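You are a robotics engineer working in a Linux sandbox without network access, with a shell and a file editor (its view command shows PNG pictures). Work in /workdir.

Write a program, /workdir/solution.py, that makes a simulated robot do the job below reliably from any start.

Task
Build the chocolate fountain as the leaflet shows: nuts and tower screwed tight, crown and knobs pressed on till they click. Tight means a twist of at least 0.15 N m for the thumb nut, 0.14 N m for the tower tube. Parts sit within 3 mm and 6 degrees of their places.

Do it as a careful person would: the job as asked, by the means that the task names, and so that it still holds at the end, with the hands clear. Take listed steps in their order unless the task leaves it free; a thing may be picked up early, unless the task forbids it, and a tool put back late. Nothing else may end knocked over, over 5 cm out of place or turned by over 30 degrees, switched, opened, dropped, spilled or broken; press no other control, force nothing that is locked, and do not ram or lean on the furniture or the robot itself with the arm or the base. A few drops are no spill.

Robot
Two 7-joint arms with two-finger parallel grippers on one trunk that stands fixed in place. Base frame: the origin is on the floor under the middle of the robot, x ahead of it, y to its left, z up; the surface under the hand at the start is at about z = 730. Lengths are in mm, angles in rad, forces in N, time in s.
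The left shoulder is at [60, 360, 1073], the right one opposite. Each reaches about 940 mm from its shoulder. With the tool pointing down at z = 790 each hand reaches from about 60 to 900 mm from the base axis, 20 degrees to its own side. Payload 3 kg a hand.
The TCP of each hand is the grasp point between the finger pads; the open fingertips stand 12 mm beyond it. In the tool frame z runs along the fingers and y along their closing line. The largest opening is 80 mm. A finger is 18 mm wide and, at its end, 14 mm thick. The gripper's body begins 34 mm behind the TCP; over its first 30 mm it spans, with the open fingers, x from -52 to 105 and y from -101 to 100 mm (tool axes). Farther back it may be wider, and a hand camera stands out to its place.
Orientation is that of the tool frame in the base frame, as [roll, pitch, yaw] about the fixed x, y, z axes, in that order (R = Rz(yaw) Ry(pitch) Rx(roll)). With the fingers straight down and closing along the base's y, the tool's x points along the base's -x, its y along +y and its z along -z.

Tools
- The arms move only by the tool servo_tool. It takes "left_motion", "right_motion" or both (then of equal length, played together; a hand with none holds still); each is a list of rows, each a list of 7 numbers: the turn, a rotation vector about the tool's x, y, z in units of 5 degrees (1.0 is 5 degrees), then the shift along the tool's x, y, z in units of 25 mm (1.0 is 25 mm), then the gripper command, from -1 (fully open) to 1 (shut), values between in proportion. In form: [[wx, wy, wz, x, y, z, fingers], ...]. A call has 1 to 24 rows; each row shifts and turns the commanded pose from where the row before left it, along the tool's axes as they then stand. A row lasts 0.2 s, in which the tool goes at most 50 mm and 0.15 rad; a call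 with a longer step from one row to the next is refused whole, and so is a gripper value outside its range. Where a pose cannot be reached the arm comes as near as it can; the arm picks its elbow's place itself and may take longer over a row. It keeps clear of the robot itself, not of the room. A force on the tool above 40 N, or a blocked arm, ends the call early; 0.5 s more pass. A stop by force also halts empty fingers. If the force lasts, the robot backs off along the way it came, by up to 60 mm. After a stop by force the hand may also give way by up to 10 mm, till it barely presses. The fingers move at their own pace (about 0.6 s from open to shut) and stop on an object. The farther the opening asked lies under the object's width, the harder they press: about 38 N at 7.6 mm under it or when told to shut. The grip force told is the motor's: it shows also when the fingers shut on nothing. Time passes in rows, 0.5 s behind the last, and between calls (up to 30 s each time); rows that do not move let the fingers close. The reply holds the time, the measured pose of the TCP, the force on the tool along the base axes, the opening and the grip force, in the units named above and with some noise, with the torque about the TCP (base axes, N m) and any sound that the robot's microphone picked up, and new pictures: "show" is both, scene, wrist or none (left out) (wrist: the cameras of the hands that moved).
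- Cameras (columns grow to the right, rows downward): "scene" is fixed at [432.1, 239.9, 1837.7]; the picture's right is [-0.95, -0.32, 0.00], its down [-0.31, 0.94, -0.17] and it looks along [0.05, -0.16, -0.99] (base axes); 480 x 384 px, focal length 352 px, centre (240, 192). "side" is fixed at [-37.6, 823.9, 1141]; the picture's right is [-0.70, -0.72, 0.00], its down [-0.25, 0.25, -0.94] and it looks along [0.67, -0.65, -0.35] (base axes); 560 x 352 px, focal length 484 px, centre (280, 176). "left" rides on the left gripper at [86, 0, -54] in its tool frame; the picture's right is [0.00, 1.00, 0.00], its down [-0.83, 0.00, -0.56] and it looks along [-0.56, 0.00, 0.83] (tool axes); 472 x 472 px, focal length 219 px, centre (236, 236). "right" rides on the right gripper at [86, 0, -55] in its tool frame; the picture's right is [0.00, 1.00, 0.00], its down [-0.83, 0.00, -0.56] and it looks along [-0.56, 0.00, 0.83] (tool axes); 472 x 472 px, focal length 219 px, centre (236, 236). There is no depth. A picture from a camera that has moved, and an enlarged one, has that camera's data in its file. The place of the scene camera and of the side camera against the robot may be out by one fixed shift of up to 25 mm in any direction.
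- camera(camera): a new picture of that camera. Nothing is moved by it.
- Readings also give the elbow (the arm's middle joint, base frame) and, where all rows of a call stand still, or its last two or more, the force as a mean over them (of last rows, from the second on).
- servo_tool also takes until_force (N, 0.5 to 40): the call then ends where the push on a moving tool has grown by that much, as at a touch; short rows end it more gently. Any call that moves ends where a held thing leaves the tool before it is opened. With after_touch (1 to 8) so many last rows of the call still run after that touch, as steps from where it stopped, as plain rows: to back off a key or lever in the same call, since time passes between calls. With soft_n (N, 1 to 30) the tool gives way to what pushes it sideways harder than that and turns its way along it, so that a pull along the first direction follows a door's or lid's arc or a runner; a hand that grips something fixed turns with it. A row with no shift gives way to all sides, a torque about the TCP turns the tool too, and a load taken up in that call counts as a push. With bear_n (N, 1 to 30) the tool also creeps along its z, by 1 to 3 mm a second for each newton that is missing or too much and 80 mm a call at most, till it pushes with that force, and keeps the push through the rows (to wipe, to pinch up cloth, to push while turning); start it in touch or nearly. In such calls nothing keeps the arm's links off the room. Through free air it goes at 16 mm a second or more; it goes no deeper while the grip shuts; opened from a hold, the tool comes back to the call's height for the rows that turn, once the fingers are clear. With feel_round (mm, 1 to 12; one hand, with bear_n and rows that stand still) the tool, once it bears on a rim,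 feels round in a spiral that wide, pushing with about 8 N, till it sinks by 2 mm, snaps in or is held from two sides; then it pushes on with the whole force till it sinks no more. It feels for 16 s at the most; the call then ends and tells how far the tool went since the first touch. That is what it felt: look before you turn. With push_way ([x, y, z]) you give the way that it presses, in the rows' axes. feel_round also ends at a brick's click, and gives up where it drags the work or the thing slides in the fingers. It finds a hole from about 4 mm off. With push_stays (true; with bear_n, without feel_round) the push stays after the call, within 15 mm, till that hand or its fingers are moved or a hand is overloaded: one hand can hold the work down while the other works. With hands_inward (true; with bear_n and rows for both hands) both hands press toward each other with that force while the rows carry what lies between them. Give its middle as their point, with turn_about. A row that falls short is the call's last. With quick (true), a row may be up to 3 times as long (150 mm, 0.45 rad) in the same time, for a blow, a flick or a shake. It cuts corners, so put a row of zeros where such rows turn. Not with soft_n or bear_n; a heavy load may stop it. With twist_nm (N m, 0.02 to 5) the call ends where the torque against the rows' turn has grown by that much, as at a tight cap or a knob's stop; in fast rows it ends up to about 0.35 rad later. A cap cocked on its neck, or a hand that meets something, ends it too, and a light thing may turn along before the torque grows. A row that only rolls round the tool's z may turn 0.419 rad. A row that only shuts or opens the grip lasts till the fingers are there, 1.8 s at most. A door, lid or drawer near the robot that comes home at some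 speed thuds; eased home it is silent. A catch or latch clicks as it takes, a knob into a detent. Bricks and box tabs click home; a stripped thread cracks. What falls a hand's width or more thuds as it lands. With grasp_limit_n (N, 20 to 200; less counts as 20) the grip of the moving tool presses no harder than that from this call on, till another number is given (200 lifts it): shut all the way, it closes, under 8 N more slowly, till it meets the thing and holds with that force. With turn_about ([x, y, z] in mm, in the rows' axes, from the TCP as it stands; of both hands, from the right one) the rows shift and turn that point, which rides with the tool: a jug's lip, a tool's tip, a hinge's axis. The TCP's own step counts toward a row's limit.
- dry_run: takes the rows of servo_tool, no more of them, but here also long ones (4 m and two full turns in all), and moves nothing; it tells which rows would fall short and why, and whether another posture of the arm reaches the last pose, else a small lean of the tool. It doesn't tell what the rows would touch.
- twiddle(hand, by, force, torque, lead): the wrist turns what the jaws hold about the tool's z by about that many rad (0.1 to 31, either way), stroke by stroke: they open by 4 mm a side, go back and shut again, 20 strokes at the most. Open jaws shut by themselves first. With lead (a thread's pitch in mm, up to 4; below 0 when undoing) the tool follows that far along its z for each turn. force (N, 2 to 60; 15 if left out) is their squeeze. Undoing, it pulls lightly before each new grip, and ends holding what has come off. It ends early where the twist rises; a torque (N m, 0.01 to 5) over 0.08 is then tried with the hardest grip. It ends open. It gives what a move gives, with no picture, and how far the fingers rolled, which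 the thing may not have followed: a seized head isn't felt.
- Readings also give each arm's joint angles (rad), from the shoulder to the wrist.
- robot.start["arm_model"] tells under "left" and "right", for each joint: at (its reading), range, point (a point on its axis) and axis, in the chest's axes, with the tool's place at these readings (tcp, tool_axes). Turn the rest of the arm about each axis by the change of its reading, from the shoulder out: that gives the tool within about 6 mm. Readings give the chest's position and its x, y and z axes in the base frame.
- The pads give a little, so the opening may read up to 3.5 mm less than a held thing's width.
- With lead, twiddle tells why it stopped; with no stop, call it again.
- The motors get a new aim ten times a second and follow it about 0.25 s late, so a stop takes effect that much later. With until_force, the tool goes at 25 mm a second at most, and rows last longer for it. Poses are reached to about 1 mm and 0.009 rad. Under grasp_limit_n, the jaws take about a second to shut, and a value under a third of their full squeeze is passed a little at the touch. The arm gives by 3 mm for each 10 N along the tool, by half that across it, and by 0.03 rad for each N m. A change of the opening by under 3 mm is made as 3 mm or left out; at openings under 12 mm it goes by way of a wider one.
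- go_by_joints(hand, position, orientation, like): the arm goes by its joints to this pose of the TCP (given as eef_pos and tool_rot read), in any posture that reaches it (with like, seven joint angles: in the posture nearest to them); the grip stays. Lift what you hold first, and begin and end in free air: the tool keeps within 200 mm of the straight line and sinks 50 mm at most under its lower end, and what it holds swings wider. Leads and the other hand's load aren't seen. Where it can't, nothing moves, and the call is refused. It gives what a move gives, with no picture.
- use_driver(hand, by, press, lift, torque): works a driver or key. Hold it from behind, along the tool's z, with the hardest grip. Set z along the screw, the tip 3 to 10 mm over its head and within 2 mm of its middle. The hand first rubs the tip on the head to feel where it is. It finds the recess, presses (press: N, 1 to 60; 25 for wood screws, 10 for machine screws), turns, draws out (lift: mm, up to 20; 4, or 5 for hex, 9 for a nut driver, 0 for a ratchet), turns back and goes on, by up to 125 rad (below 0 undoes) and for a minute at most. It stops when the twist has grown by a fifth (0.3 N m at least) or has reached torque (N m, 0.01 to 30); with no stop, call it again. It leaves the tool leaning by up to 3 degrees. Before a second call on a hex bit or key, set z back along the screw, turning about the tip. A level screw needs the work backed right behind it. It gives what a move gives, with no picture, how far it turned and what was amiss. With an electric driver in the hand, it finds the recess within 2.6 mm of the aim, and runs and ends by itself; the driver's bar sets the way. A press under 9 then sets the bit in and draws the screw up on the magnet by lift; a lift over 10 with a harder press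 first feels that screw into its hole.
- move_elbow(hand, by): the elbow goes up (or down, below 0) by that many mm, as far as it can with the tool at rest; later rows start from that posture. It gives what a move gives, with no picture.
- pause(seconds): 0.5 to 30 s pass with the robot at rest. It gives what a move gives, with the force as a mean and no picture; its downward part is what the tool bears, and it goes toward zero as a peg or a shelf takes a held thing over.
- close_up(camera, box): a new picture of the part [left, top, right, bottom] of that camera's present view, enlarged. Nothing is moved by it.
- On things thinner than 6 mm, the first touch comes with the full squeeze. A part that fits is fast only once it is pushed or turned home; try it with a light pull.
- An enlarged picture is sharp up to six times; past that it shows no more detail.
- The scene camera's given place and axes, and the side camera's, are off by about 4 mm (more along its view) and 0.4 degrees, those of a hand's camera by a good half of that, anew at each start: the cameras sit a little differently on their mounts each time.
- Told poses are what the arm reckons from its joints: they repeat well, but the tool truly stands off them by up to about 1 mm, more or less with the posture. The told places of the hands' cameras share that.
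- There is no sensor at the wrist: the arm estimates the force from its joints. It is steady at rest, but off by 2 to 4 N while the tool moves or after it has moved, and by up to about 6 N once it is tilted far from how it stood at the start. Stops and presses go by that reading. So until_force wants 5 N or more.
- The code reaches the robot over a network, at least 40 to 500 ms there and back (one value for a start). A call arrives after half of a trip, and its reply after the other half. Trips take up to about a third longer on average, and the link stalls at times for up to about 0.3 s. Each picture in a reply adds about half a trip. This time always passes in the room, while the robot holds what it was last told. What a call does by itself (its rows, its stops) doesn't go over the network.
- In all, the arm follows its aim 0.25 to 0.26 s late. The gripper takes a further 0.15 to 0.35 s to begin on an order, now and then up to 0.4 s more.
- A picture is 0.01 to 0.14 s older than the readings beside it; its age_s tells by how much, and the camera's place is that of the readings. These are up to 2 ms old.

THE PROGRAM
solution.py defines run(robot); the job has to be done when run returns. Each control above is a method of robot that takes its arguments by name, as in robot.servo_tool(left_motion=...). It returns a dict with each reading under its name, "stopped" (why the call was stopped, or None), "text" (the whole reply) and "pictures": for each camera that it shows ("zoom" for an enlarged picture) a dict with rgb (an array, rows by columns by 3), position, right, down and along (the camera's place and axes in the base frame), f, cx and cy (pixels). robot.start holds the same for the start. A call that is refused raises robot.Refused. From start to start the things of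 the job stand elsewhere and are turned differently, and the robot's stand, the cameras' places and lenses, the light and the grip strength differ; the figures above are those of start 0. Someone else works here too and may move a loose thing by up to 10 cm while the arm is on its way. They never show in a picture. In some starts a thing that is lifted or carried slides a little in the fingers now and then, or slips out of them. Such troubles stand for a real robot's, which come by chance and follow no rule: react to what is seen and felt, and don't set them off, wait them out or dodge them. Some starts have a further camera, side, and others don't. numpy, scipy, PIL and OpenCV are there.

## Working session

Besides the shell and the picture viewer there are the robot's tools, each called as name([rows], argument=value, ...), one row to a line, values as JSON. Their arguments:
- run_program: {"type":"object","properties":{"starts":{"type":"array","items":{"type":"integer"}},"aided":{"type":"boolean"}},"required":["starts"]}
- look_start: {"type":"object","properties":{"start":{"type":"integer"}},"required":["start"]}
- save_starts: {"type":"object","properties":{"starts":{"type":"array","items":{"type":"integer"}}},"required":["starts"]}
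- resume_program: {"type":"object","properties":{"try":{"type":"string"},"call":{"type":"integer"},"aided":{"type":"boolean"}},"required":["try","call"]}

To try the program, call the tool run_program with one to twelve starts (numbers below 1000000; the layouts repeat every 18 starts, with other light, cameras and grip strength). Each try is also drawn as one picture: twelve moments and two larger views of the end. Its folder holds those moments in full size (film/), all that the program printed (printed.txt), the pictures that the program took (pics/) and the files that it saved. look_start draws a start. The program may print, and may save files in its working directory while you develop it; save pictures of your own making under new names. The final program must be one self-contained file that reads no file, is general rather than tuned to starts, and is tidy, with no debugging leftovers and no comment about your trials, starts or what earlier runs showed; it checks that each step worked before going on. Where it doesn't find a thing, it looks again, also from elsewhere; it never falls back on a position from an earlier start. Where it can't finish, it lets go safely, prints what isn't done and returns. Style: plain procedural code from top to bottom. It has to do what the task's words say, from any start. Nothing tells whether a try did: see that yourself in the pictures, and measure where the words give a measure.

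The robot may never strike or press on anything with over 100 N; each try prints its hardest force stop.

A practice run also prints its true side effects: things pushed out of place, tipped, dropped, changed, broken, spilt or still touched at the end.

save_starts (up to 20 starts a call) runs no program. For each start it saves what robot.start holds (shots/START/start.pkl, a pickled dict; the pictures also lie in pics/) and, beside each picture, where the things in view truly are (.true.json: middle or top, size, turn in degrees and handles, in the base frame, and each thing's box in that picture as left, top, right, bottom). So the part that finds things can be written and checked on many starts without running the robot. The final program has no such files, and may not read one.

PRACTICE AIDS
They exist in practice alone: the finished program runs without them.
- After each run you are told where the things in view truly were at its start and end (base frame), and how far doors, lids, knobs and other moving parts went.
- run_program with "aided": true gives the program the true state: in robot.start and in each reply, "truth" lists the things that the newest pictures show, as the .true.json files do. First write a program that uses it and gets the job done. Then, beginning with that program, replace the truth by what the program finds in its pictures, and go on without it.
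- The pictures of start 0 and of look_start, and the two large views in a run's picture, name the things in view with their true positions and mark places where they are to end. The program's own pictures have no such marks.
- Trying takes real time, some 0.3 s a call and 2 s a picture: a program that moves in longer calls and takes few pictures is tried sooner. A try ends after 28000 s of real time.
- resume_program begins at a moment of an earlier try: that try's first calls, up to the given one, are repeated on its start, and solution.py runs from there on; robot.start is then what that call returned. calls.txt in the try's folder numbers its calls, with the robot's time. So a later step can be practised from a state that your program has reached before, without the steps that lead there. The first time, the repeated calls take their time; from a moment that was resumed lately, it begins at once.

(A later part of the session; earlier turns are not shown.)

```bash
cd /workdir; cat src/60_build.py; cat dev_tail.py e11.py
```

```text
# ---------------------------------------------------------------- fitting parts to the fountain

def marks_for(kind, place):
    """What to aim by when fitting a part: an outline in the base's frame."""
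    fitted = dict(FOUNTAIN["on"])
    if kind.endswith("knob"):
        points, tangents = outline([(16.4, 24), (14.25, 24)])
        return placed(joined((points * (1, 1.11, 1), tangents * (1, 1.11, 1)), outline([(2, 35)])), place * (1, 1, 0), np.eye(3))
    if "tube" in fitted:
        return outline([(radius, z + fitted["tube"][2]) for radius, z in PARTS["tube"]["rings"]])
    if kind == "tube":
        return outline([(radius, z + fitted["foot"][2]) for radius, z in PARTS["foot"]["rings"]])
    free = [stud for stud in STUDS if all(apart(stud, there) > 5 for _, there in FOUNTAIN["on"])]
    return outline([(6, 62), (1.5, 75)] + [(1.7, 69.5, x, y) for x, y, _ in free], 0.6)


def take_aim(hand, kind, place, axes):
    """Look at the fountain from above the place, with the tool turned as it will be, and note where exactly it stands."""
    marks = marks_for(kind, place)
    swivel = (0.06 if kind == "basin" else 0.025) * (np.ptp(marks[0][:, :2], axis=0).max() > 45)
    for up, yaw in ((45, 0), (80, 0.5), (60, -0.6)):
        go_to_see(hand, on_base(marks[0]), spin(yaw) @ axes, up)
        camera = look(hand, on_base(marks[0]), 14)
        fits = [locate(camera, marks, FOUNTAIN["at"], FOUNTAIN["axes"], (3 * k, 3 * k, 0.3, 0, 0, swivel * k)) for k in (1, 4)]
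        at, base_axes, share = fits[fits[1][2] > fits[0][2] + 0.1]
        if share > 0.35:
            FOUNTAIN.update(at=np.append(at[:2], TABLE), axes=base_axes)
            return
    raise Trouble(f"the place for the {kind} was not seen")


def seatings(hand, held, place, mouth, margin):
    """Ways to bring a held part to its place: their merit, the part's turn on the base, and the height to let it go at."""
    kind, posts = held["kind"], all_posts(hollow=np.hypot(*place[:2]) < 80)
    for yaw in np.radians(np.arange(0, 360, 120 if "holes" in PARTS[kind] else 15)):
        at, axes = tool_for(held, on_base(place), FOUNTAIN["axes"] @ spin(yaw))
        if not in_reach(hand, at + UP * (mouth + 12 - place[2]), axes, 0.1 * margin):
            continue
        for rise in np.arange(0, mouth - place[2] - 12, 3.0) if kind.endswith(("tier", "sleeve")) else [0.0]:
            room = clearance(hand, at + UP * rise, axes, opening_for(kind), posts)
            if room > (2.5 if rise else margin) and in_reach(hand, at + UP * rise, axes, 0.1 * margin):
                yield min(room, 12) * (rise == 0) - rise / 3 - strain(hand, at, axes), spin(yaw), place[2] + rise
                break


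def bring(hand, kind, place, mouth):
    """Carry the held part to just above where it first meets the fountain. Returns the height to lower it to."""
    ways = list(seatings(hand, HELD[hand], place, mouth, 0.5))
    if not ways:
        raise Trouble(f"the {kind} cannot be brought to its place")
    _, turned, lowest = max(ways, key=lambda way: way[0])
    take_aim(hand, kind, place, tool_for(HELD[hand], on_base(place), FOUNTAIN["axes"] @ turned)[1])
    check_hold(hand)
    above = on_base(np.append(place[:2], mouth + 5)), FOUNTAIN["axes"] @ turned
    travel(hand, *tool_for(HELD[hand], *above))
    check_hold(hand)
    settle(hand, *tool_for(HELD[hand], *above))
    return TABLE + lowest


def insert(hand, height):
    """Lower the held part into its place, feeling round for the way in if it stands on a rim."""
    kind = HELD[hand]["kind"]
    loose = kind.endswith(("tier", "sleeve"))
    if lower(hand, height - (0 if loose else 3)) > 6:
        down = -UP @ pose(hand)[1]
        play(hand, still(hand, 3), bear_n=8, feel_round=3, push_way=[float(each) for each in down])
    check_grip(hand)
    if held_pose(hand)[0][2] > height + 4:
        raise Trouble(f"the {kind} does not go into its place")


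def screw_home(hand, kind, place):
    """Take the part anew, true to its thread, and turn it till it is tight."""
    pitch, length, torque = THREADS[kind]
    set_jaws(hand, NOW[hand + "_opening"] + 11)
    del HELD[hand]
    at, axes = on_base(place) + UP * (length + PARTS[kind]["grip"][0]), facing(lean_and_yaw(hand, *pose(hand))[1])
    settle(hand, at, axes)
    for _ in range(int(length / pitch) + 2):
        reply = call("twiddle", hand=hand, by=12.0, force=30, torque=torque, lead=pitch)
        if reply["stopped"]:
            break
    JAWS[hand] = NOW[hand + "_opening"]
    at, axes = pose(hand)
    excess = wrist_roll(hand) - np.clip(wrist_roll(hand), -2, 2)
    play(hand, rows_through(hand, [(at + 35 * UP, axes), (at + 35 * UP, spin(-excess) @ axes)], 20.0) + still(hand, 2))
    if "twist" not in (reply["stopped"] or ""):
        raise Trouble(f"the {kind} did not get tight")


def clicked():
    return "snap" in NOW["sounds"] or "click" in NOW["sounds"]


def press_home(hand, kind, place):
    """Press the held part on till it clicks: in the grip, and if that will not do, with the fingertips on its top."""
    NOW["sounds"] = ""
    if lower(hand, TABLE + place[2] - 6, 7, 1.5, 13) > 14:
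        play(hand, still(hand, 3), bear_n=8, feel_round=3, push_way=[float(each) for each in -UP @ pose(hand)[1]])
    if kind == "crown" and not clicked():
        lower(hand, TABLE + place[2] - 6, 15, 1.5, 13)
    let_go(hand)
    if not clicked():
        top = on_base(place) + UP * (height_of(kind) + 12)
        set_jaws(hand, 35 * (kind == "crown"))
        settle(hand, top + 14 * UP, facing(lean_and_yaw(hand, *pose(hand))[1]))
        for force in (30, 30, 36):
            if not clicked():
                glide(hand, top - 14 * UP, step=1.5, until_force=force)
        glide(hand, top + 20 * UP)
        set_jaws(hand, opening_for(kind))
    if not clicked():
        raise Trouble(f"the {kind} did not click")


def seat_error(hand, kind, place):
    """Look at a part on the fountain. Returns how far from its place it is, or None if it is not seen."""
    eye = (eye_of(hand) - on_base(place)) @ FOUNTAIN["axes"]
    column = [(radius, low + there[2] - place[2], high + there[2] - place[2])
              for name, there in FOUNTAIN["on"] if name in ("tube", "auger") for radius, low, high in PARTS[name]["drums"]]
    shape = outline(PARTS[kind]["rings"])
    if kind == "auger":
        shape = turned_outline(eye, [(6.6, 100, 141.5)])
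        shape = tuple(array[shape[0][:, 2] > 122] for array in shape)
    elif column and not place[:2].any():
        shape = unhidden(shape, eye, column)
    camera = look(hand, on_base(shape[0] + place), 14)
    play_of = 2 if kind == "auger" else 1
    at, _, share = locate(camera, shape, on_base(place), FOUNTAIN["axes"], (play_of, play_of, 10, 0, 0, 0))
    return at - on_base(place) if share > 0.3 else None


def check_seat(hand, kind, place):
    error = seat_error(hand, kind, place)
    if error is None or np.linalg.norm(error) > 3:
        raise Trouble(f"the {kind} does not sit at its place")


def fit(kind, place, mouth):
    """Do one step of the leaflet."""
    hand = fetch(kind, lambda hand, held: held["axes"][2, 2] > -0.5 or any(seatings(hand, held, place, mouth, 2.5)))
    if HELD[hand]["axes"][2, 2] > -0.5:
        hand = pass_over(hand)
    lowest = bring(hand, kind, place, mouth)
    if kind in THREADS:
        insert(hand, lowest + THREADS[kind][1])
        screw_home(hand, kind, place)
    elif kind.endswith(("crown", "knob")):
        press_home(hand, kind, place)
    else:
        insert(hand, lowest)
        let_go(hand)
    check_seat(hand, kind, place)
    FOUNTAIN["on"].append((kind, place))


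# ---------------------------------------------------------------- the job

def begin(robot):
    NOW.update(robot.start, robot=robot, sounds="")
    for hand in HANDS:
        picture, (at, axes) = robot.start["pictures"][hand], pose(hand)
        LENS[hand] = {"at": (np.array(picture["position"]) - at) @ axes, "f": picture["f"],
                      "axes": axes.T @ np.column_stack([picture["right"], picture["down"], picture["along"]]),
                      "centre": np.array([picture["cx"], picture["cy"]], float), "size": np.array(picture["rgb"].shape[1::-1], float)}
        MOUNT[hand], JAWS[hand] = np.zeros(6), 80.0


def clear_hands():
    """Put down what the hands hold, and take them away from the table."""
    for hand in sorted(HANDS, key=lambda hand: hand in HELD):
        for _ in range(3):
            try:
                at = pose(hand)[0]
                if hand in HELD and gripping(hand):
                    glide(hand, *drawn_in(hand, np.append(at[:2], max(at[2] + 20, TABLE + 260)), pose(hand)[1]), step=15.0)
                    check_hold(hand)
                    set_down(hand)
                elif hand in HELD:
                    FALLEN.add(HELD.pop(hand)["kind"])
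                park(hand)
                break
            except (Trouble, NOW["robot"].Refused) as trouble:
                print(trouble)
        if hand in HELD:
            lower(hand, TABLE - 3, step=5.0)
            let_go(hand, 100.0)


def run(robot):
    begin(robot)
    for shift in 3 * [(0, 0, 0), (60, 50, 0), (-30, -60, -30), (90, -20, -40)]:
        try:
            survey([kind for kind, _, _ in steps_left()], np.array(shift, float))
            for hand in HANDS:
                if not MOUNT[hand].any():
                    calibrate(hand)
            for step in steps_left():
                if step[0] in ("basin", "thumb nut", "tube", "large tier"):
                    move_cornered_parts()
                fit(*step)
        except (Trouble, robot.Refused) as trouble:
            print(trouble)
        clear_hands()
        if not steps_left():
            print("The fountain is built.")
            return
    print("Not fitted:", ", ".join(kind for kind, _, _ in steps_left()))

# ================= DEV =================
import pickle as _pk, time as _time, re as _re
np.set_printoptions(precision=2,suppress=True,linewidth=170)
_LOG=open('log.txt','w')
def log(*a):
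    print(*a,file=_LOG,flush=True)
class _Dev:
    def __init__(s,r,n): s.r=r; s.n=n; s.h='left'; s.start=r.start; s.Refused=r.Refused
    def __getattr__(s,name):
        f=getattr(s.r,name)
        def g(**k):
            s.n+=1
            try: rep=f(**k)
            except s.r.Refused as e:
                log(f'#{s.n} {name} REFUSED {e}'); raise
            h=k.get('hand') or ('left' if 'left_motion' in k else 'right' if 'right_motion' in k else getattr(s,'h','left')); s.h=h
            o={a:(len(b) if a.endswith('_motion') else b) for a,b in k.items() if a not in('hand','box')}
            if h+'_eef_pos' in rep:
                t=rep['text']
                extra=[l for l in t.split('\n') if l.strip() and not _re.match(r'(t:|left_|right_|chest|truth|left joints|right joints)',l)]
                log(f"#{s.n} {name[:5]} {' '.join(f'{a}={b}' for a,b in o.items()).replace('_motion','')} t{rep['t']:.0f} {np.array(rep[h+'_eef_pos'])} F{np.array(rep[h+'_ft_force'])} M{np.array(rep[h+'_moment'])} o{rep[h+'_opening']} g{rep[h+'_grip_force']} j{np.array(rep[h+'_joint angles'][:3]).round(1)}",' | '.join(extra)[:400])
            elif name=='dry_run': log(f'#{s.n} dry',rep['text'][:200])
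            return rep
        return g
_N=[0]
def overlay(c,P,name,col=(0,255,0)):
    im=np.ascontiguousarray(c['rgb'][...,::-1].astype(np.uint8))
    for q in project(c,P)-0.5:
        if abs(q).max()<3000: cv2.circle(im,(int(q[0]*8),int(q[1]*8)),8,col,-1,cv2.LINE_AA,3)
    _N[0]+=1
    cv2.imwrite(f'o{NOW["robot"].n:03d}_{_N[0]:03d}_{name}.jpg',im,[1,88])
_locate=locate
def locate(camera,shape,near,axes,*a,**k):
    r=_locate(camera,shape,near,axes,*a,**k)
    if camera['rgb'].shape[0]>600 or _Q[0]: return r
    log('    loc',r[0],'moved',r[0]-near,'tilt',np.degrees(lean_of(r[1][:,2])[:2]),'dyaw',round(np.degrees(turn_of(r[1]@axes.T)[2]),1),'share',round(r[2],2))
    overlay(camera,placed(shape,r[0],r[1])[0],'loc')
    return r
_Q=[0]
_find_part=find_part
def find_part(camera,kind,at,axes,*a):
    _Q[0]=1; r=_find_part(camera,kind,at,axes,*a); _Q[0]=0
    if camera['rgb'].shape[0]<=600:
        log('    find',kind,r[0],'moved',r[0]-at,'share',round(r[2],2))
        overlay(camera,placed(shape_of(kind,camera['at'],r[0],r[1]),r[0],r[1])[0],'find')
    return r
_camera_from=camera_from
def camera_from(picture,hand):
    c=_camera_from(picture,hand)
    _pk.dump(dict(c,rgb=cv2.imencode('.png',picture['rgb'])[1]),open(f'c{NOW["robot"].n:03d}.pkl','wb'))
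    return c
_solve_mount=solve_mount
def solve_mount(hand,*a):
    r=_solve_mount(hand,*a); log('    mount',hand,MOUNT[hand][:3],np.degrees(MOUNT[hand][3:]),'misfit',round(r,2)); return r
_STATE=('JAWS','LENS','MOUNT','HELD','THINGS','FOUNTAIN','CLUTTER','MISTAKEN','FAILED','FALLEN')
X={}
def checkpoint(name):
    n=NOW['robot'].n
    _pk.dump((n,{k:globals()[k] for k in _STATE+('X',)},{k:v for k,v in NOW.items() if k not in('robot','pictures','truth','text')}),open(f'ck_{name}.pkl','wb'))
    log(f'=== checkpoint {name} call {n}')
def dev_begin(robot):
    if _RESUME:
        n,st,now=_pk.loads(_RESUME)
        for k,v in st.items():
            g=globals()[k]
            g.extend(v) if isinstance(g,list) else g.update(v)
        NOW.update(now); NOW.update(robot.start); NOW['robot']=_Dev(robot,n)
        return True
    NOW.update(robot.start); NOW['robot']=_Dev(robot,0)
    return False
import traceback
QUICK=True
_fit=fit
def fit(kind,place,mouth):
    log('--',kind,'t',NOW['t'])
    try: _fit(kind,place,mouth)
    except Trouble as e:
        log('!! TROUBLE',e); X['n']=X.get('n',0)+1
        if X['n']>=4: raise RuntimeError('dev stop')
        raise
    checkpoint(f'{len(FOUNTAIN["on"]):02d}')
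_survey=survey
def survey(w,s):
    _survey(w,s); log('SURVEY',[(t['kind'],t['at'][:2].round().tolist(),round(float(t['score']),2)) for t in THINGS],'MISSING',[k for k in set(w) if w.count(k)>sum(t['kind']==k for t in THINGS)])
_screw=screw_home
def screw_home(hand,kind,place):
    if QUICK and kind=='thumb nut' and len(FOUNTAIN['on'])!=3+int(LENS['left']['f'])%3:
        set_jaws(hand,35); del HELD[hand]; X['loose']=1
        at, axes = pose(hand); excess = wrist_roll(hand) - np.clip(wrist_roll(hand), -2, 2)
        play(hand, rows_through(hand, [(at + 35 * UP, axes), (at + 35 * UP, spin(-excess) @ axes)], 20.0) + still(hand, 2)); return
    _screw(hand,kind,place)
_seat=check_seat
def check_seat(hand,kind,place):
    try: _seat(hand,kind,place)
    except Trouble as e: log('?? SEAT',e,'(loose)'*X.get('loose',0))
    X['loose']=0
_run=run
_begin=begin
def begin(robot):
    if not _RESUME: _begin(robot)
def run(robot):
    dev_begin(robot); NOW['sounds']=''
    try: _run(NOW['robot'])
    except Exception: log(traceback.format_exc()[-900:]); print('EXC',traceback.format_exc()[-200:])
    log('END',len(FOUNTAIN['on']),NOW['t'])
_sd=set_down
def set_down(hand):
    log('-- (set down',HELD[hand]['kind'],')'); r=_sd(hand); log('   put at',r['at']); return r
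_mc=move_cornered_parts
def move_cornered_parts():
    try: _mc()
    except Trouble as e:
        log('!! TROUBLE early',e); X['n']=X.get('n',0)+1
        if X['n']>=4: raise RuntimeError('dev stop')
        raise
_pu=pick_up
def pick_up(h,thing,at,axes):
    log('   pick',thing['kind'],h,at,'lean',round(np.linalg.norm(lean_of(-axes[:,2])),2),'room',round(clearance(h,at,axes,opening_for(thing['kind']),all_posts(thing)),1)); return _pu(h,thing,at,axes)
_ch=check_hold
def check_hold(h):
    a=HELD[h]; _ch(h); b=HELD[h]; d=np.linalg.norm(a['at']-b['at']); t=np.degrees(np.linalg.norm(np.cross(a['axes'][:,2],b['axes'][:,2])))
    if a is b: log('?? HOLD not seen',a['kind'])
    elif d>2 or t>3: log('?? HOLD moved',a['kind'],b['at']-a['at'],round(t,1))
```

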